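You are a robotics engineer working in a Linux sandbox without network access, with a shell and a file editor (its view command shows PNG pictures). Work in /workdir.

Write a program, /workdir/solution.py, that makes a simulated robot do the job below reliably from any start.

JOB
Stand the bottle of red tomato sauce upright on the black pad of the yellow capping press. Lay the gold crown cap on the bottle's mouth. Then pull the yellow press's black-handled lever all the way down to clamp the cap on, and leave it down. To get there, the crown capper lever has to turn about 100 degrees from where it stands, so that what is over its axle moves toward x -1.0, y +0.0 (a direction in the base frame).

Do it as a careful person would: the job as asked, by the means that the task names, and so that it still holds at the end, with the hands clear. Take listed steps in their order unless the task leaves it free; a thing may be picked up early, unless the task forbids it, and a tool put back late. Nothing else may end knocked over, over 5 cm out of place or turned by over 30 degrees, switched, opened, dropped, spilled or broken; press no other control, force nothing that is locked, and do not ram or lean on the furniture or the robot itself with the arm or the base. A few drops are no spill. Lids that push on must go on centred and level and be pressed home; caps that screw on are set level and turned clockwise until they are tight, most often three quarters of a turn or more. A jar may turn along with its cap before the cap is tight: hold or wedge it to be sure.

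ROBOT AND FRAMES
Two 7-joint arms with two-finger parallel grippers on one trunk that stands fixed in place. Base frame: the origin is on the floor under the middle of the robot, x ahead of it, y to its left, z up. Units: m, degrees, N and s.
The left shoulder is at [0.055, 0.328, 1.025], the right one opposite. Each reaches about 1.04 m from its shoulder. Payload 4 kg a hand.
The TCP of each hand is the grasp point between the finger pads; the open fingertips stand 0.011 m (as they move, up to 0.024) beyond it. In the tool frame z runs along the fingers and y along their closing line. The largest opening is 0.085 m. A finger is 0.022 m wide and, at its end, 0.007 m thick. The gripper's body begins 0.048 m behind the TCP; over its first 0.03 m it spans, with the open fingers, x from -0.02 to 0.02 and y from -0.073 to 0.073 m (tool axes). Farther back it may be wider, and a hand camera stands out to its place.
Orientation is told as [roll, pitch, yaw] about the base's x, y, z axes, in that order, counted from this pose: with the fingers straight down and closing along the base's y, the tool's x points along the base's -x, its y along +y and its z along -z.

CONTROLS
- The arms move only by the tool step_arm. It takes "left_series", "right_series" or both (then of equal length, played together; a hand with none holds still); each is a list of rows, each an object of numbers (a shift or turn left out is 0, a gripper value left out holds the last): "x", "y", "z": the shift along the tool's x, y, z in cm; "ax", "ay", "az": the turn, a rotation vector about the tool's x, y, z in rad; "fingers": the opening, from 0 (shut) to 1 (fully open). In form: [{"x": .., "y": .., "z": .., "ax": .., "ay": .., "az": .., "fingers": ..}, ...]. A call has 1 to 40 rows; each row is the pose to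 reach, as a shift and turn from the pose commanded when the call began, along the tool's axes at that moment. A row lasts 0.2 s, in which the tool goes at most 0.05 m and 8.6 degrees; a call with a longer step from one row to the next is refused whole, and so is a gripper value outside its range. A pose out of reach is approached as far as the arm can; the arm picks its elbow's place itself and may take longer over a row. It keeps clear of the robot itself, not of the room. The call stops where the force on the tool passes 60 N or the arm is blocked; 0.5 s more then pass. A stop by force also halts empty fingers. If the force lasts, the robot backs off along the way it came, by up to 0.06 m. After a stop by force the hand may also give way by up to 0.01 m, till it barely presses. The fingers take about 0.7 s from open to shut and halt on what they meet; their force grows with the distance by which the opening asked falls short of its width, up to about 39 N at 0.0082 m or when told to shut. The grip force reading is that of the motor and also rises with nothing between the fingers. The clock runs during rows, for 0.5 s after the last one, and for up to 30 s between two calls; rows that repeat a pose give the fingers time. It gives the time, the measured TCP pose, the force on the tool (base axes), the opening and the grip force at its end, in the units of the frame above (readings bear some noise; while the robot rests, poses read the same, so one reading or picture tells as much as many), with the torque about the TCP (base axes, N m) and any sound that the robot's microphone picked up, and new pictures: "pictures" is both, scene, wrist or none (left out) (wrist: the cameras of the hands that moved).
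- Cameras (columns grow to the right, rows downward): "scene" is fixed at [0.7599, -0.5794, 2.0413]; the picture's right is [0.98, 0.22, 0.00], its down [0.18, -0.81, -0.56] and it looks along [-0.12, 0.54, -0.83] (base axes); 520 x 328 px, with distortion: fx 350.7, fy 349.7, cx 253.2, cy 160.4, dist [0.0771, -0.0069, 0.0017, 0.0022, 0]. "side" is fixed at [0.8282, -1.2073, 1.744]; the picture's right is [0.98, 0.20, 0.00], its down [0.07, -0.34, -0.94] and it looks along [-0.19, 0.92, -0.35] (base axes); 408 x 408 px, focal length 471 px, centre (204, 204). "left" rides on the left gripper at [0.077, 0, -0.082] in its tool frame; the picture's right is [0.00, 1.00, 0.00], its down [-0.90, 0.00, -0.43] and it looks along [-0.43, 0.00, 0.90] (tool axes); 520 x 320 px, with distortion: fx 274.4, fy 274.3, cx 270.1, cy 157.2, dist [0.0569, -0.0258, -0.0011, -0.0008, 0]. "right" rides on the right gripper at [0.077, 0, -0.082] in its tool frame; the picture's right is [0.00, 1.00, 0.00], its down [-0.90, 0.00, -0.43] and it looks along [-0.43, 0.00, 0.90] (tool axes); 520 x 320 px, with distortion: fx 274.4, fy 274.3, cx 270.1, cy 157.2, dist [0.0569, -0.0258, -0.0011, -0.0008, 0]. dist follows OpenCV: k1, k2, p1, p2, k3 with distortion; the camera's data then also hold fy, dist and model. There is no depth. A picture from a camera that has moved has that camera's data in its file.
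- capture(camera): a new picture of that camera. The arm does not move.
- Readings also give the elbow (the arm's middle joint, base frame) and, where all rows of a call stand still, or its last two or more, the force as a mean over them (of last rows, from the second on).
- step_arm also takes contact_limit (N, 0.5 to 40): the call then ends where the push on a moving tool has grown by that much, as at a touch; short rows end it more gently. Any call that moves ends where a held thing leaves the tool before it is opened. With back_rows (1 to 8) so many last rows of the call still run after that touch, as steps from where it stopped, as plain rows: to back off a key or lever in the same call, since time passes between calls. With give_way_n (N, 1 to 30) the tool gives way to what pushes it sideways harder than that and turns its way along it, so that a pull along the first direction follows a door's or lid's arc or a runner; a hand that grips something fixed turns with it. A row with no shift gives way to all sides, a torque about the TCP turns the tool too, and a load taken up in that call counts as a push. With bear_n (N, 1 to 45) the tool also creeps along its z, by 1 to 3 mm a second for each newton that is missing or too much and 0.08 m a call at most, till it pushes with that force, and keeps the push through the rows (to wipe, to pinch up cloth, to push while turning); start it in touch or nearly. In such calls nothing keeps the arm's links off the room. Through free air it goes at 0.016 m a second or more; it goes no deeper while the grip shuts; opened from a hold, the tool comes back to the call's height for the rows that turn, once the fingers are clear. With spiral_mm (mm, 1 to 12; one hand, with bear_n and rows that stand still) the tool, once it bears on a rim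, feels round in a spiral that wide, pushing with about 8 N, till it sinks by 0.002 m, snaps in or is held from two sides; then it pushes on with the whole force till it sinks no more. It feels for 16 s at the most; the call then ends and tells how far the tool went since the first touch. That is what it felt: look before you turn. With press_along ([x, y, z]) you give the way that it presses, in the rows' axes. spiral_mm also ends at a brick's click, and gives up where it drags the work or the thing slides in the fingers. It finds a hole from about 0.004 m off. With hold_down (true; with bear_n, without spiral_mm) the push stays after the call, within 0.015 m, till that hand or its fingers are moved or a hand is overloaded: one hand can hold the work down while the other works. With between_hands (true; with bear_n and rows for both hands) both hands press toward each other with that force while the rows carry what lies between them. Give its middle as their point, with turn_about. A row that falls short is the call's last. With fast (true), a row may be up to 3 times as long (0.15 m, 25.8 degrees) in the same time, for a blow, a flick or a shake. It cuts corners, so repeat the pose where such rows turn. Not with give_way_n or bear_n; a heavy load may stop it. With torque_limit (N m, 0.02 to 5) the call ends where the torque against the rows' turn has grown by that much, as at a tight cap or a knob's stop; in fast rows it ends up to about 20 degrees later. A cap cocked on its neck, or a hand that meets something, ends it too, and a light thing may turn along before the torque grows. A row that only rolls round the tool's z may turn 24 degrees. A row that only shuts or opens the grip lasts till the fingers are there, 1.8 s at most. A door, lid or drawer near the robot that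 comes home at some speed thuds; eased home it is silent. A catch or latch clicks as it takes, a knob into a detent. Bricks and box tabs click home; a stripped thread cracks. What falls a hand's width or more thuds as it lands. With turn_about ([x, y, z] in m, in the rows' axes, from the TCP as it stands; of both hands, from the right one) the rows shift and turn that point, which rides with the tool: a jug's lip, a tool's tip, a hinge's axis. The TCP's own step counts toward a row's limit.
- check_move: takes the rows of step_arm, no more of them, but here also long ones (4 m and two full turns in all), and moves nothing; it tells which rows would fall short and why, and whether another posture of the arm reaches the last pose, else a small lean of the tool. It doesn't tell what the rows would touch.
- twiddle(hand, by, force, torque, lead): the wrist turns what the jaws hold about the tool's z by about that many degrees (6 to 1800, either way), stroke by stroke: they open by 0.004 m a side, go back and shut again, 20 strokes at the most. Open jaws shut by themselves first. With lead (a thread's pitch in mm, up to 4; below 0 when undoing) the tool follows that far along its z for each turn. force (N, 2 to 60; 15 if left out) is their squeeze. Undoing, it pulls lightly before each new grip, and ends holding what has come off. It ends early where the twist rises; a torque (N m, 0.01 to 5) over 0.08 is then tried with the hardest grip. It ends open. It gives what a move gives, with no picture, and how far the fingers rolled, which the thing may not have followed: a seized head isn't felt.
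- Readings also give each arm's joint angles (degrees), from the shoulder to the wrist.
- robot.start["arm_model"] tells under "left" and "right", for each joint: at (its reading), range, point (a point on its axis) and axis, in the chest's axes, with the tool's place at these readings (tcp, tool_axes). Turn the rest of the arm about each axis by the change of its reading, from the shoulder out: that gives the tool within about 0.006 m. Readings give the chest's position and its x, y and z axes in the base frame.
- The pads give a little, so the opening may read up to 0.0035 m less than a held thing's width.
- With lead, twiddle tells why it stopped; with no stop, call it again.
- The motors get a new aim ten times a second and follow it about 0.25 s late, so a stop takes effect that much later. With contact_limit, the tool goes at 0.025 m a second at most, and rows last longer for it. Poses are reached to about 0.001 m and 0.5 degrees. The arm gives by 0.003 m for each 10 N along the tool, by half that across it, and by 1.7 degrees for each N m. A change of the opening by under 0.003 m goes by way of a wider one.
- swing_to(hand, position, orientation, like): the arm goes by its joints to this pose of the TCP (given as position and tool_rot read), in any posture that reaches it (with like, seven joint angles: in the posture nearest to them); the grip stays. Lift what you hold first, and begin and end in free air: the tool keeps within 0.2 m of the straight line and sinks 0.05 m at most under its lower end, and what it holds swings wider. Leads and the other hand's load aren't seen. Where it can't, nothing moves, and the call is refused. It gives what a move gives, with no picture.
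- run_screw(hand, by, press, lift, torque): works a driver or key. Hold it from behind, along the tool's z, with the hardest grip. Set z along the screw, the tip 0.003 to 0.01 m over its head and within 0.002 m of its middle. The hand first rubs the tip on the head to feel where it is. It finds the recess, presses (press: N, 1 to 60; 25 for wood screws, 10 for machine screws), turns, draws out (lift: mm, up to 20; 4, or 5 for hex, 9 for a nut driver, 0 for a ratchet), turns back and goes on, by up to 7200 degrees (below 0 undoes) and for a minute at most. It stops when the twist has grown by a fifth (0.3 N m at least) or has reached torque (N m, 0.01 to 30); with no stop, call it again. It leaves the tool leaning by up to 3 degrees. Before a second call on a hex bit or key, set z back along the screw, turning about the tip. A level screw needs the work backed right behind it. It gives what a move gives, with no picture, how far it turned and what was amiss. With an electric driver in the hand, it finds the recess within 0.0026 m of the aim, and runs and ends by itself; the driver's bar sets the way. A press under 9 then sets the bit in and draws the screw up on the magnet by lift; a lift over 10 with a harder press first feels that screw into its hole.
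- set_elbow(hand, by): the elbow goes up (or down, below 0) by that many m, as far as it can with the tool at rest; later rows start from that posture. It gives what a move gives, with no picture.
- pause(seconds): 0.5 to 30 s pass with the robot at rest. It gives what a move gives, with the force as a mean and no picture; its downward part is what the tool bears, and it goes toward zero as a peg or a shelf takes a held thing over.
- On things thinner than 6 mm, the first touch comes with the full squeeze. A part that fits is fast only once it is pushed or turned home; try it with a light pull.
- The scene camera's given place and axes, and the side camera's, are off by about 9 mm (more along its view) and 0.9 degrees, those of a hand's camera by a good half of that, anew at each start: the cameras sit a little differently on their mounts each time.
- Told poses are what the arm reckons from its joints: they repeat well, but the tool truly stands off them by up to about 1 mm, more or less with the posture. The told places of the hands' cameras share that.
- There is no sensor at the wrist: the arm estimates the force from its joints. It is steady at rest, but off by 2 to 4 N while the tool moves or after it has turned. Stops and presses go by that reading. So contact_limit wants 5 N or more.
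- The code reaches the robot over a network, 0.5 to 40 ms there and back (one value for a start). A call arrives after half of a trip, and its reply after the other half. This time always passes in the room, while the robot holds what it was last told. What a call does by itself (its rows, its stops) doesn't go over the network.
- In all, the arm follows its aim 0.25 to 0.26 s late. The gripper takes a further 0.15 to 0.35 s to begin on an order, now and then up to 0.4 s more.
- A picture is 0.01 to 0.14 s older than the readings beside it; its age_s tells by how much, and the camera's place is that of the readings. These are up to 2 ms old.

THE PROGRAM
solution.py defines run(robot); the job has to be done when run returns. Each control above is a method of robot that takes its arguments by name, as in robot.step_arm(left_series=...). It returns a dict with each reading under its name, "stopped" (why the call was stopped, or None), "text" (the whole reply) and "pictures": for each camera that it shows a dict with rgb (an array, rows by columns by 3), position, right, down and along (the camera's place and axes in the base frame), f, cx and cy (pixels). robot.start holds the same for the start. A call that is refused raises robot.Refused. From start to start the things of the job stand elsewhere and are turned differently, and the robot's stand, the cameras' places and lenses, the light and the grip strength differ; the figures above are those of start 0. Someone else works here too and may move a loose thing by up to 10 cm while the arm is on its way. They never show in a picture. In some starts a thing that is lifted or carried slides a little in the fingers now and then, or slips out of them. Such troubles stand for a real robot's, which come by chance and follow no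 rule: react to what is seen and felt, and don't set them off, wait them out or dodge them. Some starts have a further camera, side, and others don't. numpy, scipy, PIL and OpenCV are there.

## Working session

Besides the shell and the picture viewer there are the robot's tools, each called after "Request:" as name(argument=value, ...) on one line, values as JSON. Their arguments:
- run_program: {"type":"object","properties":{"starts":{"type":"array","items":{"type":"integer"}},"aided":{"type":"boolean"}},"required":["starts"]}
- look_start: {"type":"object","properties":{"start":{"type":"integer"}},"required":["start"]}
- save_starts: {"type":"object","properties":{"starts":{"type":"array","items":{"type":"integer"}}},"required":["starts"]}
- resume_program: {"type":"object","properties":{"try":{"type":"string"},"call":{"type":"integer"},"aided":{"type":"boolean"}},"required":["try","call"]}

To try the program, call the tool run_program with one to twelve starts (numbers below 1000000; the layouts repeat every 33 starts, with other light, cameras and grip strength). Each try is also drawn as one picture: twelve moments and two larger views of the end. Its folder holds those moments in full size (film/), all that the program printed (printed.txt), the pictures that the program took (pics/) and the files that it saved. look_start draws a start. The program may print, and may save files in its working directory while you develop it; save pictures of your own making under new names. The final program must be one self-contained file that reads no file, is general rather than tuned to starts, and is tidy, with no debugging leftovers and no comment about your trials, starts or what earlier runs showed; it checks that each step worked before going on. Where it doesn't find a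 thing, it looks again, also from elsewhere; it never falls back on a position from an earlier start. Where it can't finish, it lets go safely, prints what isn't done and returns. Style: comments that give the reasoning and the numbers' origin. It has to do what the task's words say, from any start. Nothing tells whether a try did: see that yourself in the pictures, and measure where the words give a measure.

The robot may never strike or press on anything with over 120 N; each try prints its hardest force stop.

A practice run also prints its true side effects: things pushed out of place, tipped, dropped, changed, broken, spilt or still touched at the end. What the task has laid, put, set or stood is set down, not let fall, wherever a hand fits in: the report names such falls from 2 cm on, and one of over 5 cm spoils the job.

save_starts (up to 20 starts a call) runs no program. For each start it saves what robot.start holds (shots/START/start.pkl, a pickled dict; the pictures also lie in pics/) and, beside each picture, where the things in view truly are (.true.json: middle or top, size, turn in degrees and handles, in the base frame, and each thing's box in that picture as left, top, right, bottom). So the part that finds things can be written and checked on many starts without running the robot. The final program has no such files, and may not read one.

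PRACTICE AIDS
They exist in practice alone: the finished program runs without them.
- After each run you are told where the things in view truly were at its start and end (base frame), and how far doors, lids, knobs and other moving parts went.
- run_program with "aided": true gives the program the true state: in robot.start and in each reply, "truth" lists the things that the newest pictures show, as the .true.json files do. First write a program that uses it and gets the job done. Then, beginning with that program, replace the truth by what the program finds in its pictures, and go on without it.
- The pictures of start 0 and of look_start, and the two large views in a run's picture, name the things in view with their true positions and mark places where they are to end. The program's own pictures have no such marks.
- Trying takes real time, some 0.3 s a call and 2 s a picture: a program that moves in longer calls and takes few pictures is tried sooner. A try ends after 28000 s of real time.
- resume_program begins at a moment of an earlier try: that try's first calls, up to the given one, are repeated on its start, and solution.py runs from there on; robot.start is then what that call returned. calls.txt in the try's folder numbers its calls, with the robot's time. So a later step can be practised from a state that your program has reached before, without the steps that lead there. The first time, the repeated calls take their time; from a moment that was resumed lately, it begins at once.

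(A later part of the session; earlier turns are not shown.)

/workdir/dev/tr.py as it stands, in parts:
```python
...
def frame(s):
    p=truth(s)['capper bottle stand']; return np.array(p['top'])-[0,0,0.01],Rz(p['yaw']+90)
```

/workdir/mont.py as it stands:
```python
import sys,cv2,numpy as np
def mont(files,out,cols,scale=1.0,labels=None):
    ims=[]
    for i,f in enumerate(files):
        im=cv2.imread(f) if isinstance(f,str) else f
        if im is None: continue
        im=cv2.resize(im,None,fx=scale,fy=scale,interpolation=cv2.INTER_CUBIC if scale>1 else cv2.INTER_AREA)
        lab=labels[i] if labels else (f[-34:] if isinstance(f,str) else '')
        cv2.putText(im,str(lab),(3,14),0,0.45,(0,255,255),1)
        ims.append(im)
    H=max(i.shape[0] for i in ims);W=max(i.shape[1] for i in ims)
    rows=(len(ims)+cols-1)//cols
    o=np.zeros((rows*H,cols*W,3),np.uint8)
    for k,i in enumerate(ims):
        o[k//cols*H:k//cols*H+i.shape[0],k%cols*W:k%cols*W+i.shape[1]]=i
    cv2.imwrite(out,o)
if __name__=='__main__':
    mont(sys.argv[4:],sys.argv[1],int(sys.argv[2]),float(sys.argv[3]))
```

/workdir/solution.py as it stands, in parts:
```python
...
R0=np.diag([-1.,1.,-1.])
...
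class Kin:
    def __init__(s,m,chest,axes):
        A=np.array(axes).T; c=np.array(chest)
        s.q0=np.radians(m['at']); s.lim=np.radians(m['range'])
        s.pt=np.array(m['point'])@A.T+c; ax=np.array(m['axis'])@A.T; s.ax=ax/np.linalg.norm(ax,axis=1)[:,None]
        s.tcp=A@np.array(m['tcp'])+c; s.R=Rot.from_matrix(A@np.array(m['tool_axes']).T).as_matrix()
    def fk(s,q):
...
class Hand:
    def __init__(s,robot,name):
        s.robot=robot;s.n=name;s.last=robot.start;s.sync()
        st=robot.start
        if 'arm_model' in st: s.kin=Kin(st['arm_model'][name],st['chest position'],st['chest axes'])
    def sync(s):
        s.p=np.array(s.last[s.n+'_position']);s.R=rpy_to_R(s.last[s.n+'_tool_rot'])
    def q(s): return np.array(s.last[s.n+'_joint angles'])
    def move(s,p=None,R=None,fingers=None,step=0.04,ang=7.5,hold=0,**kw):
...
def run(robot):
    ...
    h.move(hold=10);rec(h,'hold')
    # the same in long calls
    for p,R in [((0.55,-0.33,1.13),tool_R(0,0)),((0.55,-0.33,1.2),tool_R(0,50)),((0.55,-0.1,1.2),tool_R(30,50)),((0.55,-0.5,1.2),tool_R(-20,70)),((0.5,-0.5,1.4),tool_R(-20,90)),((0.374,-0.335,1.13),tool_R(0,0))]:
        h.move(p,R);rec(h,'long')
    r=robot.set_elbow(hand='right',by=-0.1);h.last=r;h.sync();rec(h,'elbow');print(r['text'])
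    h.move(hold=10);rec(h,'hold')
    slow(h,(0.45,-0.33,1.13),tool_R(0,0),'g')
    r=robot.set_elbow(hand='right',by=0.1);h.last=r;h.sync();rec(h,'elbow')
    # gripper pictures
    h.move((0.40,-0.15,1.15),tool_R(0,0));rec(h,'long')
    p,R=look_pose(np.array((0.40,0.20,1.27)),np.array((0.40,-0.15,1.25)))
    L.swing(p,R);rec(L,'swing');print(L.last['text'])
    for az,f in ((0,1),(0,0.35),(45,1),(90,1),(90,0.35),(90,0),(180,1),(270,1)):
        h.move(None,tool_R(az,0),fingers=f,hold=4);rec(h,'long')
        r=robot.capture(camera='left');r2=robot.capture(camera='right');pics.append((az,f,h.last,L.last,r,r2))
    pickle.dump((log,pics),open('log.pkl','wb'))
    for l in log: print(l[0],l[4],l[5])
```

View /workdir/v/m1.png

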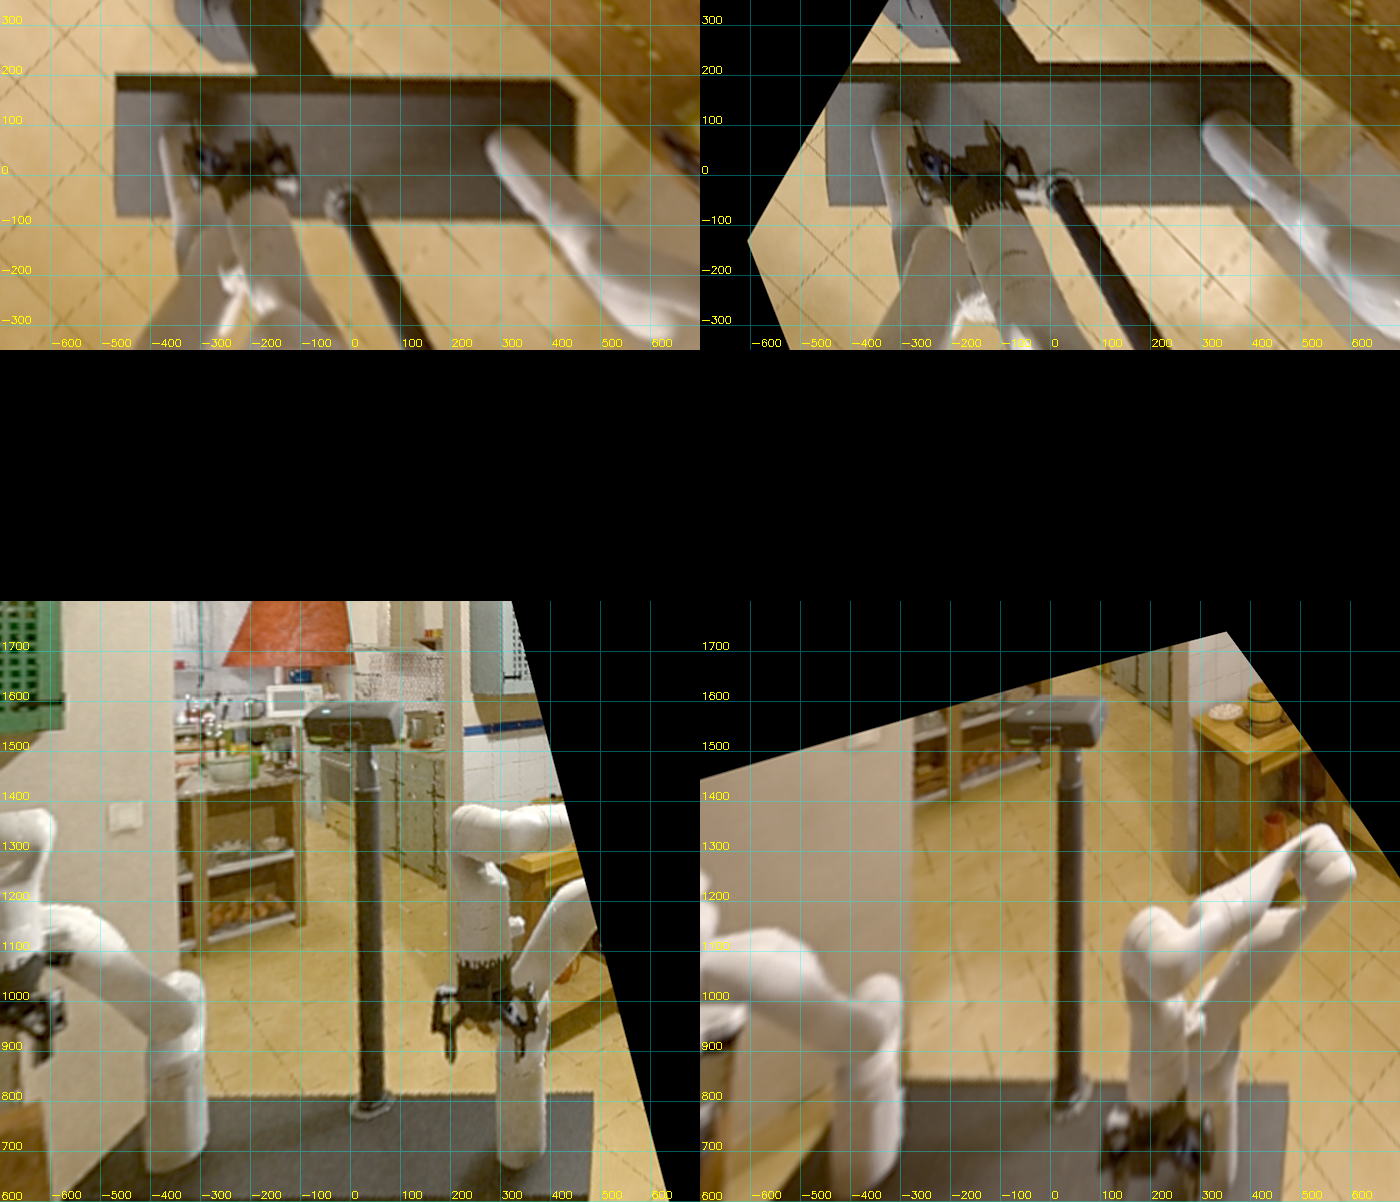

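```bash
cd /workdir/dev; cat > p0_head.py <<'E'
"""Cap a bottle of tomato sauce with the yellow bench press."""
import warnings

import cv2
import numpy as np
from scipy import ndimage
from scipy.optimize import least_squares
from scipy.spatial.transform import Rotation

E
cat > p1_geom.py <<'E'
# ------------------------------------------------------------------ measures
# Lengths are in metres.  The "bench frame" has its origin on the bench top under
# the middle of the yellow press's pad, x toward the press's column and z up.
BENCH_Z = 0.86            # bench top over the floor
PAD_TOP, PAD_R = 0.010, 0.035
BOTTLE_R, BOTTLE_H, NECK_R = 0.031, 0.220, 0.014
CAP_R, CAP_H = 0.0157, 0.006
LEVER_PIVOT = np.array([0.022, -0.044, 0.392])
LEVER_LEAN = 11.5         # degrees by which the raised lever leans toward the wall
LEVER_TRAVEL = 105.0      # degrees from raised to its end stop
MAX_OPENING = 0.085
CAMERA_AT = np.array([0.077, 0.0, -0.082])     # hand camera, tool frame
CAMERA_LEAN = 25.5        # degrees between its line of sight and the fingers
UP = np.array([0.0, 0.0, 1.0])
TOOL_DOWN = np.diag([-1.0, 1.0, -1.0])         # tool axes at roll = pitch = yaw = 0


class GiveUp(Exception):
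    """The job can't be finished safely; the text says why."""


# ------------------------------------------------------------------ geometry
def unit(v):
    return v / np.linalg.norm(v, axis=-1, keepdims=True)


def turn(rotvec):
    return Rotation.from_rotvec(rotvec).as_matrix()


def turn_z(degrees):
    return turn([0.0, 0.0, np.radians(degrees)])


def rotvec_of(R):
    """Rotation vectors of a stack of matrices (turns well below 180 degrees)."""
    v = 0.5 * np.stack([R[..., 2, 1] - R[..., 1, 2], R[..., 0, 2] - R[..., 2, 0],
                        R[..., 1, 0] - R[..., 0, 1]], -1)
    s = np.linalg.norm(v, axis=-1, keepdims=True)
    c = 0.5 * (np.trace(R, axis1=-2, axis2=-1)[..., None] - 1.0)
    return v * np.arctan2(s, c) / np.maximum(s, 1e-12)


def heading(v):
    return np.degrees(np.arctan2(v[1], v[0]))


def level(azimuth):
    return np.array([np.cos(np.radians(azimuth)), np.sin(np.radians(azimuth)), 0.0])


def wrap(degrees):
    return (degrees + 180.0) % 360.0 - 180.0


def leaning(azimuth, tilt):
    """Tool axes with the fingers leaning from straight down toward `azimuth` by
    `tilt` degrees, the closing line level and the camera underneath."""
    return turn_z(azimuth) @ turn([0.0, -np.radians(tilt), 0.0]) @ TOOL_DOWN


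def viewing(target, azimuth, slant, distance):
    """Tool pose whose camera looks at `target` from `distance`, toward `azimuth`
    and `slant` degrees off straight down."""
    sight = level(azimuth) * np.sin(np.radians(slant)) - UP * np.cos(np.radians(slant))
    R = leaning(azimuth, slant - CAMERA_LEAN)
    return target - distance * sight - R @ CAMERA_AT, R


def between(a, b, count):
    """`count` poses on the straight way from pose a (left out) to pose b."""
    spin = Rotation.from_matrix(a[1].T @ b[1]).as_rotvec()
    return [(a[0] + (b[0] - a[0]) * k / count, a[1] @ turn(spin * k / count))
            for k in range(1, count + 1)]


def straight(a, b, step=0.03, degrees=6.0):
    """The same, with as many poses as these step sizes ask for."""
    angle = np.degrees(Rotation.from_matrix(a[1].T @ b[1]).magnitude())
    need = max(np.linalg.norm(b[0] - a[0]) / step, angle / degrees, 1.0)
    return between(a, b, int(np.ceil(need)))


class Bench:
    """Where the bench frame lies in the robot's base frame."""

    def __init__(self, x, y, yaw):
        self.origin = np.array([x, y, BENCH_Z])
        self.yaw = yaw
        self.R = turn_z(yaw)

    def to_base(self, points):
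        return np.asarray(points, float) @ self.R.T + self.origin

    def to_bench(self, points):
        return (np.asarray(points, float) - self.origin) @ self.R


def lever_direction(angle):
    """Along the lever, in the bench frame, when it has been pulled by `angle`."""
    a = np.radians(LEVER_LEAN - angle)
    return np.array([np.sin(a), 0.0, np.cos(a)])


# ------------------------------------------------------------------ kinematics
class Chain:
    """One arm's kinematics, from the arm model; works on stacks of postures."""

    def __init__(self, model, chest, chest_axes):
        A, chest = np.array(chest_axes, float).T, np.array(chest, float)
        self.q0 = np.radians(model["at"])
        self.low, self.high = np.radians(model["range"]).T
        self.points = np.array(model["point"]) @ A.T + chest
        self.axes = unit(np.array(model["axis"]) @ A.T)
        self.tcp = A @ np.array(model["tcp"]) + chest
        self.tool = Rotation.from_matrix(A @ np.array(model["tool_axes"]).T).as_matrix()
        self.cross = np.array([np.cross(np.eye(3), a) for a in self.axes])

    def forward(self, q):
        """TCP, tool axes, and a point on and the direction of each joint's axis."""
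        n = len(q)
        R, t = np.broadcast_to(np.eye(3), (n, 3, 3)), np.zeros((n, 3))
        points, axes = np.empty((n, 7, 3)), np.empty((n, 7, 3))
        for i, K in enumerate(self.cross):
            points[:, i] = R @ self.points[i] + t
            axes[:, i] = R @ self.axes[i]
            a = (q[:, i] - self.q0[i])[:, None, None]
            R = R @ (np.eye(3) + np.sin(a) * K + (1.0 - np.cos(a)) * (K @ K))
            t = points[:, i] - R @ self.points[i]
        return R @ self.tcp + t, R @ self.tool, points, axes

    def solve(self, q, position, R, rounds, damping=0.01, centring=0.0):
        """Least-motion steps toward the poses, which is also how the arm itself
        follows rows.  `centring` spends the spare freedom on leaving the joints'
        ends.  Gives the postures and how far each misses (m, with 0.2 m a radian)."""
        q = q.copy()
        middle, half = (self.high + self.low) / 2, (self.high - self.low) / 2
        for k in range(rounds + 1):
            p, Rq, points, axes = self.forward(q)
            error = np.concatenate([position - p, 0.2 * rotvec_of(R @ Rq.swapaxes(1, 2))], 1)
            if k == rounds:
                return q, np.linalg.norm(error, axis=1)
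            Jt = np.concatenate([np.cross(axes, p[:, None] - points), 0.2 * axes], 2)
            J = Jt.swapaxes(1, 2)
            drift = -centring * ((q - middle) / half) ** 7 * (k < rounds - 3)
            rest = error[..., None] - J @ drift[..., None]
            step = drift + (Jt @ np.linalg.solve(J @ Jt + damping ** 2 * np.eye(6), rest))[..., 0]
            step /= np.maximum(1.0, np.abs(step).max(1, keepdims=True) / 0.5)
            q = np.clip(q + step, self.low, self.high)

    def slack(self, q):
        """Degrees left to the nearest joint's end."""
        return np.degrees(np.minimum(q - self.low, self.high - q).min(-1))


def arm_balls(points):
    """Balls (centres, radii) that cover the links from the shoulder to the flange."""
    #        from, to joint, share of the way, radius
    layout = [(1, 2, 0.4, 0.06), (1, 2, 0.8, 0.06), (2, 3, 0.2, 0.055), (2, 3, 0.6, 0.06),
              (2, 3, 1.0, 0.07), (3, 4, 0.35, 0.06), (3, 4, 0.7, 0.05), (4, 5, 0.0, 0.045),
              (4, 5, 0.5, 0.05), (4, 5, 1.0, 0.06), (5, 6, 0.3, 0.052), (5, 6, 0.55, 0.044),
              (5, 6, 0.8, 0.042)]
    a, b, share, radius = np.array(layout).T
    a, b = a.astype(int), b.astype(int)
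    return points[:, a] + (points[:, b] - points[:, a]) * share[:, None], radius


def hand_balls(opening):
    """Rows (x, y, z, radius) in the tool frame that cover the hand but for its finger
    pads; the outline is measured on pictures taken by the other hand."""
    gap = opening / 2
    balls = [(0, 0, -0.064, 0.020), (0, 0, -0.092, 0.028), (0, 0, -0.122, 0.040),
             (0, 0, -0.150, 0.040), (0.082, 0, -0.100, 0.020), (0.052, 0, -0.116, 0.010)]
    for side in (-1, 1):
        balls += [(0, side * (gap + 0.010), -0.018, 0.014),
                  (0, side * (0.022 + 0.8 * gap), -0.040, 0.019),
                  (0, side * (0.038 + 0.4 * gap), -0.060, 0.019),
                  (0, side * 0.052, -0.078, 0.019), (0, side * 0.025, -0.072, 0.022),
                  (0.064, side * 0.030, -0.155, 0.021)]
        balls += [(-0.044, side * 0.010, z, 0.014) for z in (-0.094, -0.111)]
    return np.array(balls + [(0.064, 0, -0.155, 0.021)])


def fingertip(opening):
    """How far the fingertips stand beyond the TCP: they swing forward as they shut."""
    return np.interp(opening, [0.0, 0.03, 0.045, 0.06, 0.075, 0.085],
                     [0.0243, 0.0235, 0.0218, 0.0190, 0.0148, 0.011])


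def pad_balls(opening):
    """The same for the pads, 0.022 wide and 0.007 thick."""
    tip = fingertip(opening) - 0.0035
    return np.array([(x, side * (opening / 2 + 0.0035), tip - back, 0.0037)
                     for side in (-1, 1) for x in (-0.0075, 0.0075) for back in (0, 0.012)])


# ------------------------------------------------------------------ obstacles
def block(x, y, z, radius=0.0):
    """A box from spans along x, y, z, grown by `radius` in x and y only."""
    spans = np.array([np.broadcast_to(np.array(s, float), 2) for s in (x, y, z)])
    return np.r_[spans.mean(1), np.ptp(spans, axis=1) / 2, radius]


def block_distance(points, blocks):
    """Distance from each point to the nearest block (negative inside)."""
    x, y, z = (np.ascontiguousarray(points[..., i], np.float32) for i in range(3))
    nearest = np.full(x.shape, 9.0, np.float32)
    for cx, cy, cz, hx, hy, hz, radius in np.asarray(blocks, np.float32):
        dx, dy, dz = np.abs(x - cx) - hx, np.abs(y - cy) - hy, np.abs(z - cz) - hz
        flat = (np.sqrt(np.maximum(dx, 0) ** 2 + np.maximum(dy, 0) ** 2)
                + np.minimum(np.maximum(dx, dy), 0) - radius)
        d = (np.sqrt(np.maximum(flat, 0) ** 2 + np.maximum(dz, 0) ** 2)
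             + np.minimum(np.maximum(flat, dz), 0))
        np.minimum(nearest, d, out=nearest)
    return nearest


# Keep-out shapes in the bench frame, measured on pictures rectified to the bench.
BENCH_TOP = [block((-0.2, 0.39), (-0.9, 0.58), (-0.3, 0.0))]
BASE_PLATES = [block((-0.065, 0.095), (y - 0.058, y + 0.058), (0, 0.014), 0.01) for y in (0, 0.26)]
FURNITURE = [
    block(0.068, 0, (0, 0.37), 0.018), block(0.068, 0, (0, 0.04), 0.026),    # press: column
    block((-0.015, 0.085), (-0.016, 0.016), (0.361, 0.423), 0.007),           # head
    block(0, 0, (0.314, 0.342), 0.020), block(0, 0, (0.34, 0.525), 0.011),    # bell, ram
    block((0.002, 0.042), (-0.055, 0), (0.372, 0.412)),                       # lever's hub
    block(0.068, 0.26, (0, 0.52), 0.02),                                      # corker: column
    block((-0.02, 0.09), (0.24, 0.28), (0.30, 0.37), 0.008),                  # funnel
    block((-0.02, 0.09), (0.21, 0.28), (0.49, 0.58), 0.008),                  # head
    block(0, 0.26, (0.42, 0.68), 0.012),                                      # ram
    block((0.02, 0.09), 0.216, (0.55, 0.86), 0.018),                          # lever
    block((0.185, 0.37), (-0.08, 0.195), (0, 0.055)),                         # tray of corks
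    block(0.205, (0.30, 0.49), (0, 0.33), 0.042),                             # wine bottles
    block(0.2, (-0.775, -0.525), (0, 0.125), 0.1),                            # scales
    block(0.2, -0.65, (0, 0.22), 0.05),                                       # their pointer
    block(-0.05, (-0.72, -0.46), (0, 0.065), 0.025),                          # their weights
    block((-0.12, 0.0), (-0.88, -0.76), (0, 0.045)),                          # soap
    block((0.385, 2), (-3, 3), (-1, 2)),                                      # wall
    block((0.15, 0.4), (-0.9, 0.6), (0.78, 1.2)),                             # shelf on it
    block((-3, 0.4), (0.68, 2), (-1, 2)),                                     # pantry shelves
    block((-0.25, 0.4), (-2, -0.9), (-1, 0.0)),                               # barrel's stand
    block((-0.1, 0.4), (-2, -0.92), (0, 0.65)),                               # barrel
]
# The robot's plate, mast and head, in the base frame.
TRUNK = [block((-0.08, 0.2), (-0.48, 0.48), (0.6, 0.745)), block(-0.03, 0, (0.7, 1.52), 0.035),
         block((-0.11, 0.09), (-0.11, 0.11), (1.48, 1.63))]


def bottle_blocks(xy, foot=0.0, spare=0.0):
    return [block(xy[0], xy[1], (foot, foot + 0.165), BOTTLE_R + spare),
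            block(xy[0], xy[1], (foot, foot + BOTTLE_H + 0.004), NECK_R + 0.002 + spare)]


def lever_blocks(angle, reach=0.285):
    """The lever as a string of small blocks; its handle begins 0.18 from the axle."""
    blocks = []
    for r in np.arange(0.04, reach - 0.009, 0.026):
        x, y, z = LEVER_PIVOT + r * lever_direction(angle)
        size = 0.014 if r > 0.17 else 0.010
        blocks.append(block(x, y, (z - size, z + size), size))
    return blocks


E
cat > p2_arm.py <<'E'
# ------------------------------------------------------------------ one arm
class Arm:
    """Plans and makes one arm's moves.  The robot keeps clear of itself only, so
    every move is first checked here against the room."""

    def __init__(self, robot, name, room):
        start = robot.start
        self.robot, self.name, self.room = robot, name, room
        self.chain = Chain(start["arm_model"][name], start["chest position"], start["chest axes"])
        self.shoulder = self.chain.points[1]
        self.other = None
        self.mount = None                  # correction of the camera's told place
        self.random = np.random.default_rng(0)
        self.note(start)
        self.aim = self.pose
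        self.home = self.q
        self.opening = self.width

    def note(self, reply):
        def reading(key):
            return np.array(reply[f"{self.name}_{key}"], float)
        R = Rotation.from_euler("xyz", reading("tool_rot"), degrees=True).as_matrix() @ TOOL_DOWN
        self.pose = (reading("position"), R)
        self.q = np.radians(reading("joint angles"))
        self.width = float(reading("grip_width"))
        self.force = reading("contact_force")
        self.stopped = reply.get("stopped")

    # ---- clearances
    def hand_clearance(self, p, R, blocks, opening, pads=True):
        balls = hand_balls(opening)
        if pads:
            balls = np.vstack([balls, pad_balls(opening)])
        centres = p[..., None, :] + balls[:, :3] @ R.swapaxes(-1, -2)
        return (block_distance(self.room.bench.to_bench(centres), blocks) - balls[:, 3]).min(-1)

    def body(self):
        """This arm as it stands, as blocks in the base frame."""
        p, R, points, _ = self.chain.forward(self.q[None])
        centres, radii = arm_balls(points)
        balls = list(zip(centres[0], radii))
        balls += [(p[0] + R[0] @ (0.015, 0, z), 0.08) for z in (-0.03, -0.12)]
        return [block(x, y, (z - 0.85 * r, z + 0.85 * r), r) for (x, y, z), r in balls]

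    def link_clearance(self, q, blocks):
        """How far the links stay from the room, and the arm from the robot itself."""
        p, R, points, _ = self.chain.forward(q)
        centres, radii = arm_balls(points)
        room = (block_distance(self.room.bench.to_bench(centres), blocks) - radii).min(1)
        hand = p[:, None] + np.array([(0, 0, -0.03), (0.02, 0, -0.12)]) @ R.swapaxes(1, 2)
        centres, radii = np.concatenate([centres, hand], 1), np.r_[radii, 0.07, 0.08]
        x, y, z = self.chain.points[0]
        foot = [block(x, y, (0.7, self.shoulder[2] + 0.05), 0.055)]
        robot = (block_distance(centres, TRUNK + self.other.body() + self.other.foot()) - radii).min(1)
        own = (block_distance(centres[:, 7:], foot) - radii[7:]).min(1)
        gaps = np.linalg.norm(centres[:, 11:, None] - centres[:, None, :4], axis=-1)
        folded = (gaps - radii[11:, None] - radii[:4]).min((1, 2))
        return np.minimum.reduce([room, robot - 0.01, own, folded])

    def foot(self):
        x, y, _ = self.chain.points[0]
        return [block(x, y, (0.7, self.shoulder[2] + 0.05), 0.055)]

    def free(self, q, blocks):
        """Clearance of the whole arm, for moves through open air."""
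        p, R, _, _ = self.chain.forward(q)
        return np.minimum(self.link_clearance(q, blocks),
                          self.hand_clearance(p, R, blocks, self.opening))

    # ---- planning
    def follow(self, q, ways, blocks):
        """Predict how the arm follows each way (equally many poses) from its posture q.
        Gives the last postures and a merit: 0 is barely possible, 1 is comfortable."""
        merit = np.ones(len(q))
        for k in range(len(ways[0])):
            live = np.flatnonzero(merit > 0)
            if not len(live):
                break
            p, R = (np.array([ways[i][k][j] for i in live]) for j in (0, 1))
            moved, miss = self.chain.solve(q[live], p, R, 4, damping=0.003)
            jump = np.degrees(np.abs(moved - q[live]).max(1))
            bend = np.degrees(moved[:, 3])
            terms = [(self.chain.slack(moved) - 4) / 14,
                     (self.link_clearance(moved, blocks) - 0.012) / 0.04,
                     (bend - 14) / 20,                      # a stretched arm is soft and jerky
                     (32 - jump) / 16, np.where(miss < 0.001, 1.0, -1.0)]
            merit[live] = np.minimum(merit[live], np.minimum.reduce(terms))
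            q = q.copy()
            q[live] = moved
        return q, merit

    def postures(self, poses, tries):
        """Several postures for each pose: (index of the pose, posture)."""
        index = np.repeat(np.arange(len(poses)), tries)
        p, R = (np.array([pose[j] for pose in poses])[index] for j in (0, 1))
        seeds = np.where(self.random.random((len(index), 1)) < 0.5, self.q, self.home)
        seeds = seeds + self.random.normal(size=seeds.shape) * (1.1, 0.5, 1.1, 0.3, 1.1, 0.6, 1.1)
        seeds[::tries] = self.q
        seeds = np.clip(seeds, self.chain.low + 0.2, self.chain.high - 0.2)
        q, _ = self.chain.solve(seeds, p, R, 22, damping=0.04, centring=0.25)
        q, miss = self.chain.solve(q, p, R, 3, damping=0.003)
        return index[miss < 0.0005], q[miss < 0.0005]

    def choose(self, ways, blocks, bonus=None, tries=12):
        """Rank (score, way's index, first posture) for ways that this arm can follow."""
        wrists = np.array([[p - 0.3095 * R[:, 2] for p, R in way] for way in ways])
        span = np.linalg.norm(wrists - self.shoulder, axis=2)
        near = np.flatnonzero((span.max(1) < 0.73) & (span.min(1) > 0.25))  # links: 0.421 + 0.314
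        if not len(near):
            return []
        index, q = self.postures([ways[i][0] for i in near], tries)
        if not len(index):
            return []
        index = near[index]
        _, merit = self.follow(q, [ways[i] for i in index], blocks)
        elbow = self.chain.forward(q)[2][:, 3, 2] - self.shoulder[2]
        travel = np.linalg.norm(q - self.q, axis=1)
        score = merit - 0.1 * travel + 0.5 * np.minimum(elbow - 0.15, 0)
        if bonus is not None:
            score = score + np.asarray(bonus)[index]
        return [(score[i], index[i], q[i]) for i in np.argsort(-score) if merit[i] > 0]

    def route(self, goal, blocks, margin=0.02):
        """Postures to pass on a clear way from the present one to `goal`, or None.
        Two random trees grow toward each other; then corners are cut."""
        ends = np.array([self.q, goal])
        end_clearance = self.free(ends, blocks)

        def clear_share(a, b):
            count = int(np.abs(b - a).max() / 0.035) + 2
            share = np.linspace(0, 1, count)
            q = a + share[:, None] * (b - a)
            # Near either end the way may be as tight as that end is itself.
            away = np.linalg.norm(q[:, None] - ends, axis=2)
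            need = np.minimum(margin, (end_clearance - 0.002 + 0.04 * away).min(1))
            bad = np.flatnonzero(self.free(q, blocks) < need)
            return 1.0 if not len(bad) else share[max(bad[0] - 2, 0)]

        if clear_share(*ends) == 1.0:
            return [goal]
        trees = [[(ends[0], None)], [(ends[1], None)]]

        def grow(tree, target):
            i = int(np.argmin([np.linalg.norm(q - target) for q, _ in tree]))
            share = clear_share(tree[i][0], target)
            if share > 0:
                tree.append((tree[i][0] + share * (target - tree[i][0]), i))
            return share

        def trace(tree):
            chain, i = [], len(tree) - 1
            while i is not None:
                chain.append(tree[i][0])
                i = tree[i][1]
            return chain

        for k in range(500):
            sample = ends[0] + self.random.random() * (ends[1] - ends[0])
            sample = sample + self.random.normal(size=7) * (0.35 + k / 400)
            sample = np.clip(sample, self.chain.low + 0.1, self.chain.high - 0.1)
            a, b = trees[k % 2], trees[1 - k % 2]
            if grow(a, sample) > 0 and grow(b, a[-1][0]) == 1.0:
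                chain = trace(trees[0])[::-1] + trace(trees[1])[1:]
                short, i = [], 0
                while i < len(chain) - 1:
                    i = next((j for j in range(len(chain) - 1, i + 1, -1)
                              if clear_share(chain[i], chain[j]) == 1.0), i + 1)
                    short.append(chain[i])
                return short
        return None

    # ---- moving
    def swing(self, goal, blocks):
        """Go to a posture through open air.  Each swing_to is kept short, so that it
        stays on the checked way and in the posture meant."""
        stations = self.route(goal, blocks)
        if stations is None:
            return False
        for station in stations:
            start = self.q
            for count in range(int(np.abs(station - start).max() / 1.2) + 1, 30):
                q = start + np.linspace(0, 1, 2 * count + 1)[:, None] * (station - start)
                p = self.chain.forward(q)[0]
                if np.linalg.norm(p[1::2] - (p[:-1:2] + p[2::2]) / 2, axis=1).max() < 0.035:
                    break
            for posture in q[2::2]:
                p, R, _, _ = self.chain.forward(posture[None])
                with warnings.catch_warnings():
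                    warnings.simplefilter("ignore")     # level fingers: roll and yaw merge
                    angles = Rotation.from_matrix(R[0] @ TOOL_DOWN).as_euler("xyz", degrees=True)
                try:
                    self.note(self.robot.swing_to(
                        hand=self.name, position=p[0].tolist(), orientation=angles.tolist(),
                        like=np.degrees(posture).tolist()))
                except self.robot.Refused as refusal:
                    dbg("swing refused", refusal)
                    return False
                self.aim = (p[0], R[0])
                dbg("swing", np.degrees(self.q - posture), self.stopped) if np.abs(self.q - posture).max() > 0.03 else None
                if self.stopped or np.abs(self.q - posture).max() > 0.3:
                    self.aim = self.pose
                    return False
        return True

    def play(self, poses, opening=None, **options):
        """Move the tool through poses, one a row.  False if the robot stopped early."""
        if opening is not None:
            self.opening = opening
        for first in range(0, len(poses), 40):
            (p0, R0), rows = self.aim, []
            for p, R in poses[first:first + 40]:
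                values = np.r_[100 * R0.T @ (p - p0), Rotation.from_matrix(R0.T @ R).as_rotvec()]
                rows.append(dict(zip(("x", "y", "z", "ax", "ay", "az"), values.tolist())))
                if opening is not None:
                    rows[-1]["fingers"] = float(np.clip(opening / MAX_OPENING, 0, 1))
            self.note(self.robot.step_arm(**{f"{self.name}_series": rows}, **options))
            self.aim = (p, R)
            if self.stopped or np.linalg.norm(self.pose[0] - p) > 0.02:
                dbg("stopped", self.name, self.stopped, self.pose[0] - p, self.force, np.degrees(self.q))
                self.aim = self.pose
                return False
        return True

    def go(self, pose, step=0.03, degrees=6.0, **options):
        return self.play(straight(self.aim, pose, step, degrees), **options)

    def shift(self, offset, step=0.03, **options):
        return self.go((self.aim[0] + offset, self.aim[1]), step, **options)

    def grip(self, opening):
        self.play([self.aim] * 2, opening=opening)

    def look(self):
        picture = self.robot.capture(camera=self.name)["pictures"][self.name]
        return picture


E
cat > ex3.py <<'E'
import pickle,time
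np.set_printoptions(precision=4,suppress=True,linewidth=160)
def dbg(*a): print(*a)
class Room: pass
def run(robot):
    T={t['name']:t for t in robot.start['truth']}
    pad=T['capper bottle stand']
    room=Room();room.bench=B=Bench(pad['top'][0],pad['top'][1],pad['yaw']+90)
    L=Arm(robot,'left',room);R_=Arm(robot,'right',room);L.other=R_;R_.other=L
    bot=np.array(T['sauce bottle']['centre']);bot[2]=BENCH_Z
    cap=np.array(T['crown cap']['centre']);cap[2]=BENCH_Z
    fixed=BENCH_TOP+BASE_PLATES+FURNITURE
    blocks=fixed+lever_blocks(0)+bottle_blocks(B.to_bench(bot))
    pics=[]
    def snap(a,tag):
        r=robot.capture(camera=a.name);pics.append((tag,a.name,a.pose,a.width,r['pictures'][a.name],r.get('truth')))
        print(tag,a.pose[0],a.width,a.force,[(t['name'],t.get('centre'),t.get('tilt'),t.get('now')) for t in r['truth'] if t['name'] in('sauce bottle','crown cap','crown capper lever')])
        pickle.dump(pics,open('pics.pkl','wb'))
    def best(ways,blocks,arms=(L,R_)):
        t=time.time();o=[(c[0],a,c[1],c[2]) for a in arms for c in a.choose(ways,blocks)[:1]];o.sort(key=lambda c:-c[0]);print('plan',time.time()-t,[(c[0],c[1].name,c[2],np.degrees(c[3])) for c in o]);return o[0][1:]
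    # bottle
    ways=[];opts=[]
    for az in (-20,0,20):
      for tilt in (50,65):
        R=leaning(B.yaw+az,tilt);g=(bot+UP*0.2,R);pl=(B.origin+UP*0.22,R);pre=(g[0]-0.1*level(B.yaw+az)+0.03*UP,R)
        ways.append([pre]+between(pre,g,3)+between(g,pl,8));opts.append((g,pl,pre))
    a,i,q=best(ways,blocks);g,pl,pre=opts[i]
    print(a.swing(q,blocks));a.go(pre);snap(a,'pre');a.go(g);snap(a,'at')
    a.grip(0);snap(a,'gripped');a.shift(UP*0.022,0.01);snap(a,'lifted')
    a.go((pl[0]+UP*0.002,pl[1]),0.015);snap(a,'over')
    a.shift(-UP*0.016,0.003,contact_limit=5);snap(a,'down')
    a.grip(0.085);snap(a,'open');a.shift(pre[0]-g[0]);snap(a,'back')
    blocks=fixed+lever_blocks(0)+bottle_blocks((0,0),PAD_TOP)
    a.swing(a.home,blocks)
    # cap
    ways=[];opts=[]
    corner=np.array([0.011,0,fingertip(0.031)])
    for az in (-20,0,20):
        R=leaning(B.yaw+az,45);g=(cap+UP*0.001-R@corner,R);pl=(B.origin+UP*0.24-R@corner,R);pre=(g[0]+0.08*UP,R);v=(pl[0]-0.08*level(B.yaw+az),R)
        ways.append([pre]+between(pre,g,3)+between(g,v,10)+between(v,pl,3));opts.append((g,pl,pre,v))
    a,i,q=best(ways,blocks);g,pl,pre,v=opts[i]
    print(a.swing(q,blocks));a.go(pre,opening=0.05);snap(a,'cpre');a.go((g[0]+UP*0.03,g[1]));snap(a,'c30');a.go(g,0.005,contact_limit=6);snap(a,'cat')
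    a.grip(0);snap(a,'cgrip');a.shift(UP*0.03,0.01);snap(a,'clift');a.go(v);snap(a,'cv');a.go(pl,0.01);snap(a,'cover')
    for k in range(8):
        ok=a.shift(-UP*0.002,0.002);snap(a,'cdown')
        if a.force[2]>5: break
    a.grip(0.05);snap(a,'copen');a.shift(UP*0.01);a.go(v);snap(a,'cback')
    a.swing(a.home,blocks)
E
cat p0_head.py p1_geom.py p2_arm.py ex3.py > ../solution.py
```

```text
(no output)
```

Request:
run_program(starts=[0], aided=true)

```text
start 0: the program ran to its end; ended at 77 s after 70 calls; force stops 0; side effects: sauce1 tipped; chapa17 on the floor; chapa17 was dropped, not set down; picture: runs/005_start0/film.png
truly, at the start (base frame, m): sauce bottle middle [0.773, -0.282, 0.97], turned -47.0 degrees; capper bottle stand top [0.786, -0.09, 0.87], turned -90.0 degrees; crown cap middle [0.693, 0.232, 0.863], turned 123.0 degrees; first sauce bottle mouth top [0.773, -0.282, 1.08], turned -47.0 degrees; crown capper lever middle [0.84, -0.134, 1.407], turned to 0.0 degrees (shut 0.0, open 105.0); preserve jar middle [0.321, 0.766, 1.17], turned 2.0 degrees
truly, at the end (base frame, m): sauce bottle middle [0.801, -0.08, 0.901], turned -4.0 degrees; crown cap middle [0.54, -0.039, 0.003], turned -47.0 degrees; first sauce bottle mouth top [0.809, 0.029, 0.902], turned -4.0 degrees; crown capper lever middle [0.84, -0.134, 1.407], turned to 0.0 degrees (shut 0.0, open 105.0); preserve jar middle [0.321, 0.766, 1.17], turned 2.0 degrees
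truly, parts that move: crown capper lever turns from 0 (shut) to 105 (open) degrees: 0 at the start, 0 to 0 on the way, 0 at the end; crown capper ram slides from 0 (shut) to 88 (open) mm: 0 at the start, 0 to 0 on the way, 0 at the end; bottling bench cap drawer slides from 0 (shut) to 234 (open) mm: 0 at the start, 0 to 0 on the way, 0 at the end; left balance pan slides from 0 (shut) to 20 (open) mm: 0 at the start, 0 to 0 on the way, 0 at the end; bottle corker ram slides from 0 (shut) to 100 (open) mm: 0 at the start, 0 to 0 on the way, 0 at the end; bottle corker lever turns from 0 (shut) to 105 (open) degrees: 0 at the start, 0 to 0 on the way, 0 at the end; bottling bench cork drawer slides from 0 (shut) to 234 (open) mm: 0 at the start, 0 to 0 on the way, 0 at the end
1, -0.08, 0.901], 89, None), ('crown cap', [0.786, -0.09, 1.102], 0, None), ('crown capper lever', [0.84, -0.134, 1.407], None, 0.0)]
cdown [ 0.7776 -0.0875  1.1223] 0.0304 [-1.   0.4 -0.8] [('sauce bottle', [0.801, -0.08, 0.901], 89, None), ('crown cap', [0.786, -0.09, 1.1], 0, None), ('crown capper lever', [0.84, -0.134, 1.407], None, 0.0)]
cdown [ 0.7776 -0.0877  1.1204] 0.0304 [-1.  -0.6  0.8] [('sauce bottle', [0.801, -0.08, 0.901], 89, None), ('crown cap', [0.786, -0.09, 1.098], 0, None), ('crown capper lever', [0.84, -0.134, 1.407], None, 0.0)]
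cdown [ 0.7773 -0.0866  1.1183] 0.0304 [-1.2 -0.8  0.2] [('sauce bottle', [0.801, -0.08, 0.901], 89, None), ('crown cap', [0.786, -0.09, 1.096], 0, None), ('crown capper lever', [0.84, -0.134, 1.407], None, 0.0)]
cdown [ 0.7772 -0.0869  1.1159] 0.0304 [-1.   0.2  0.4] [('sauce bottle', [0.801, -0.08, 0.901], 89, None), ('crown cap', [0.786, -0.09, 1.093], 0, None), ('crown capper lever', [0.84, -0.134, 1.407], None, 0.0)]
cdown [ 0.7776 -0.087   1.1142] 0.0304 [-1.1 -0.4  0.1] [('sauce bottle', [0.801, -0.08, 0.901], 89, None), ('crown cap', [0.786, -0.09, 1.092], 0, None), ('crown capper lever', [0.84, -0.134, 1.407], None, 0.0)]
cdown [ 0.7777 -0.0871  1.1118] 0.0304 [-1.2 -0.5  0.5] [('sauce bottle', [0.801, -0.08, 0.901], 89, None), ('crown cap', [0.786, -0.09, 1.089], 0, None), ('crown capper lever', [0.84, -0.134, 1.407], None, 0.0)]
cdown [ 0.7775 -0.0872  1.1103] 0.0304 [-1.5  0.  -0.1] [('sauce bottle', [0.801, -0.08, 0.901], 89, None), ('crown cap', [0.786, -0.09, 1.088], 0, None), ('crown capper lever', [0.84, -0.134, 1.407], None, 0.0)]
cdown [ 0.7778 -0.0873  1.1081] 0.0304 [-1.4  0.5  0.6] [('sauce bottle', [0.801, -0.08, 0.901], 89, None), ('crown cap', [0.786, -0.09, 1.086], 0, None), ('crown capper lever', [0.84, -0.134, 1.407], None, 0.0)]
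copen [ 0.7778 -0.0872  1.108 ] 0.0499 [-2.3  0.6  1.2] [('sauce bottle', [0.801, -0.08, 0.901], 89, None), ('crown cap', [0.541, -0.035, 0.526], 78, None), ('crown capper lever', [0.84, -0.134, 1.407], None, 0.0)]
cback [ 0.7023 -0.0591  1.1255] 0.0499 [-1.   1.2  1.5] [('sauce bottle', [0.801, -0.08, 0.901], 89, None), ('crown cap', [0.54, -0.039, 0.003], 180, None), ('crown capper lever', [0.84, -0.134, 1.407], None, 0.0)]
swing [ 2.6146 -0.3221  2.8383 -0.0905 -1.3344  0.1925  0.7524] None
swing [ 3.85   0.4    3.1    0.05   0.975 -0.75  -0.7  ] None
swing [ 2.4   0.7   1.3   0.5   0.75 -1.2   0.  ] None
swing [-0.5 -2.4  2.7  0.1 -2.2  0.8  3.1] None
```

```bash
cd /workdir; cut -c1-230 runs/005_start0/printed.txt | sed 's/, (.crown capper lever.*//' | head -34; python3 mont.py v/m1.png 4 0.9 $(ls runs/005_start0/pics/*.png | tail -n +5 | head -16)
```

```text
plan 0.09167218208312988 [(np.float64(0.8238832771119781), 'right', np.int64(4), array([-143.1209,  -35.6265, -100.7955,   98.2782,  -87.683 ,   65.8142,  -93.1415])), (np.float64(0.3318773566210144), 'left', np.int64(1), array([ 
swing [ 1.1893  0.928  -0.5613 -0.0815  2.0309 -0.862  -0.9974] None
True
pre [ 0.6789 -0.3159  1.09  ] 0.0851 [-1.1 -0.3  0.7] [('sauce bottle', [0.773, -0.282, 0.97], 0, None), ('crown cap', [0.693, 0.232, 0.863], 0, None)
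at [ 0.7734 -0.282   1.0593] 0.0851 [ 1.  -0.1  0. ] [('sauce bottle', [0.773, -0.282, 0.97], 0, None), ('crown cap', [0.693, 0.232, 0.863], 0, None)
gripped [ 0.7733 -0.2821  1.0595] 0.0259 [ 0.9 -0.3  0.2] [('sauce bottle', [0.773, -0.282, 0.97], 0, None), ('crown cap', [0.693, 0.232, 0.863], 0, None)
lifted [ 0.7733 -0.2828  1.0835] 0.0256 [0.8 1.  4. ] [('sauce bottle', [0.772, -0.283, 0.97], 0, None), ('crown cap', [0.693, 0.232, 0.863], 0, None)
over [ 0.7867 -0.0944  1.078 ] 0.0285 [ 0.2 -4.1 -1.9] [('sauce bottle', [0.783, -0.142, 0.972], 27, None), ('crown cap', [0.693, 0.232, 0.863], 0, None)
stopped right stopped in row 5 (right hand): the force on the tool changed by as much as was asked; the commanded pose now lies on the row's line, as far along as the tool got [ 0.001  -0.0007  0.0104] [ 1.2 -0.6 -0.8] [-129.9  -5
down [ 0.787  -0.0907  1.0764] 0.0285 [ 1.2 -0.6 -0.8] [('sauce bottle', [0.783, -0.14, 0.971], 28, None), ('crown cap', [0.693, 0.232, 0.863], 0, None)
open [ 0.7859 -0.0904  1.0761] 0.0851 [ 0.4 -0.6 -2.4] [('sauce bottle', [0.797, -0.08, 0.901], 90, None), ('crown cap', [0.693, 0.232, 0.863], 0, None)
back [ 0.6915 -0.1243  1.1071] 0.0851 [ 0.8 -0.9 -1. ] [('sauce bottle', [0.801, -0.08, 0.901], 90, None), ('crown cap', [0.693, 0.232, 0.863], 0, None)
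swing [ 2.6484  0.9212  0.2375  0.2222  1.4653 -0.9685 -1.9008] None
swing [-1.  -1.3  1.   0.  -1.2  0.8  1.8] None
plan 0.105224609375 [(np.float64(0.6164769007550948), 'left', np.int64(0), array([ -21.4008,   31.7739,  -34.8469,  105.4837, -124.087 ,   -5.9936,  -35.8807])), (np.float64(0.5416032929330433), 'right', np.int64(2), array([  39.3
swing [-1.2998  0.4815 -1.8383 -0.3209  0.6717 -0.0266 -0.5048] None
swing [ 2.3004 -0.7369  3.0235 -0.0419 -0.6565  0.8468  0.2903] None
swing [ 1.5006 -0.6554  2.2852  0.2372 -1.1848  1.0202  0.6855] None
True
cpre [0.6844 0.2349 0.9649] 0.0506 [ 1.  -1.3  2.2] [('sauce bottle', [0.801, -0.08, 0.901], 89, None), ('crown cap', [0.693, 0.232, 0.863], 0, None)
c30 [0.685  0.2346 0.9155] 0.0506 [ 2.1 -3.   1.2] [('sauce bottle', [0.801, -0.08, 0.901], 89, None), ('crown cap', [0.693, 0.232, 0.863], 0, None)
cat [0.6845 0.2345 0.8856] 0.0506 [-0.6  1.1  0.7] [('sauce bottle', [0.801, -0.08, 0.901], 89, None), ('crown cap', [0.693, 0.232, 0.863], 0, None)
cgrip [0.6844 0.2344 0.8855] 0.0304 [-0.5  0.7  0.5] [('sauce bottle', [0.801, -0.08, 0.901], 89, None), ('crown cap', [0.693, 0.232, 0.863], 0, None)
clift [0.6849 0.2357 0.916 ] 0.0304 [-1.2  0.4 -0.5] [('sauce bottle', [0.801, -0.08, 0.901], 89, None), ('crown cap', [0.693, 0.233, 0.893], 0, None)
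cv [ 0.7031 -0.0599  1.1241] 0.0304 [-1.6  0.5 -0.5] [('sauce bottle', [0.801, -0.08, 0.901], 89, None), ('crown cap', [0.711, -0.063, 1.102], 0, None)
cover [ 0.7778 -0.0871  1.1248] 0.0304 [ 0.   0.3 -0.2] [('sauce bottle', [0.801, -0.08, 0.901], 89, None), ('crown cap', [0.786, -0.09, 1.102], 0, None)
cdown [ 0.7776 -0.0875  1.1223] 0.0304 [-1.   0.4 -0.8] [('sauce bottle', [0.801, -0.08, 0.901], 89, None), ('crown cap', [0.786, -0.09, 1.1], 0, None)
cdown [ 0.7776 -0.0877  1.1204] 0.0304 [-1.  -0.6  0.8] [('sauce bottle', [0.801, -0.08, 0.901], 89, None), ('crown cap', [0.786, -0.09, 1.098], 0, None)
cdown [ 0.7773 -0.0866  1.1183] 0.0304 [-1.2 -0.8  0.2] [('sauce bottle', [0.801, -0.08, 0.901], 89, None), ('crown cap', [0.786, -0.09, 1.096], 0, None)
cdown [ 0.7772 -0.0869  1.1159] 0.0304 [-1.   0.2  0.4] [('sauce bottle', [0.801, -0.08, 0.901], 89, None), ('crown cap', [0.786, -0.09, 1.093], 0, None)
cdown [ 0.7776 -0.087   1.1142] 0.0304 [-1.1 -0.4  0.1] [('sauce bottle', [0.801, -0.08, 0.901], 89, None), ('crown cap', [0.786, -0.09, 1.092], 0, None)
cdown [ 0.7777 -0.0871  1.1118] 0.0304 [-1.2 -0.5  0.5] [('sauce bottle', [0.801, -0.08, 0.901], 89, None), ('crown cap', [0.786, -0.09, 1.089], 0, None)
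cdown [ 0.7775 -0.0872  1.1103] 0.0304 [-1.5  0.  -0.1] [('sauce bottle', [0.801, -0.08, 0.901], 89, None), ('crown cap', [0.786, -0.09, 1.088], 0, None)
cdown [ 0.7778 -0.0873  1.1081] 0.0304 [-1.4  0.5  0.6] [('sauce bottle', [0.801, -0.08, 0.901], 89, None), ('crown cap', [0.786, -0.09, 1.086], 0, None)
```

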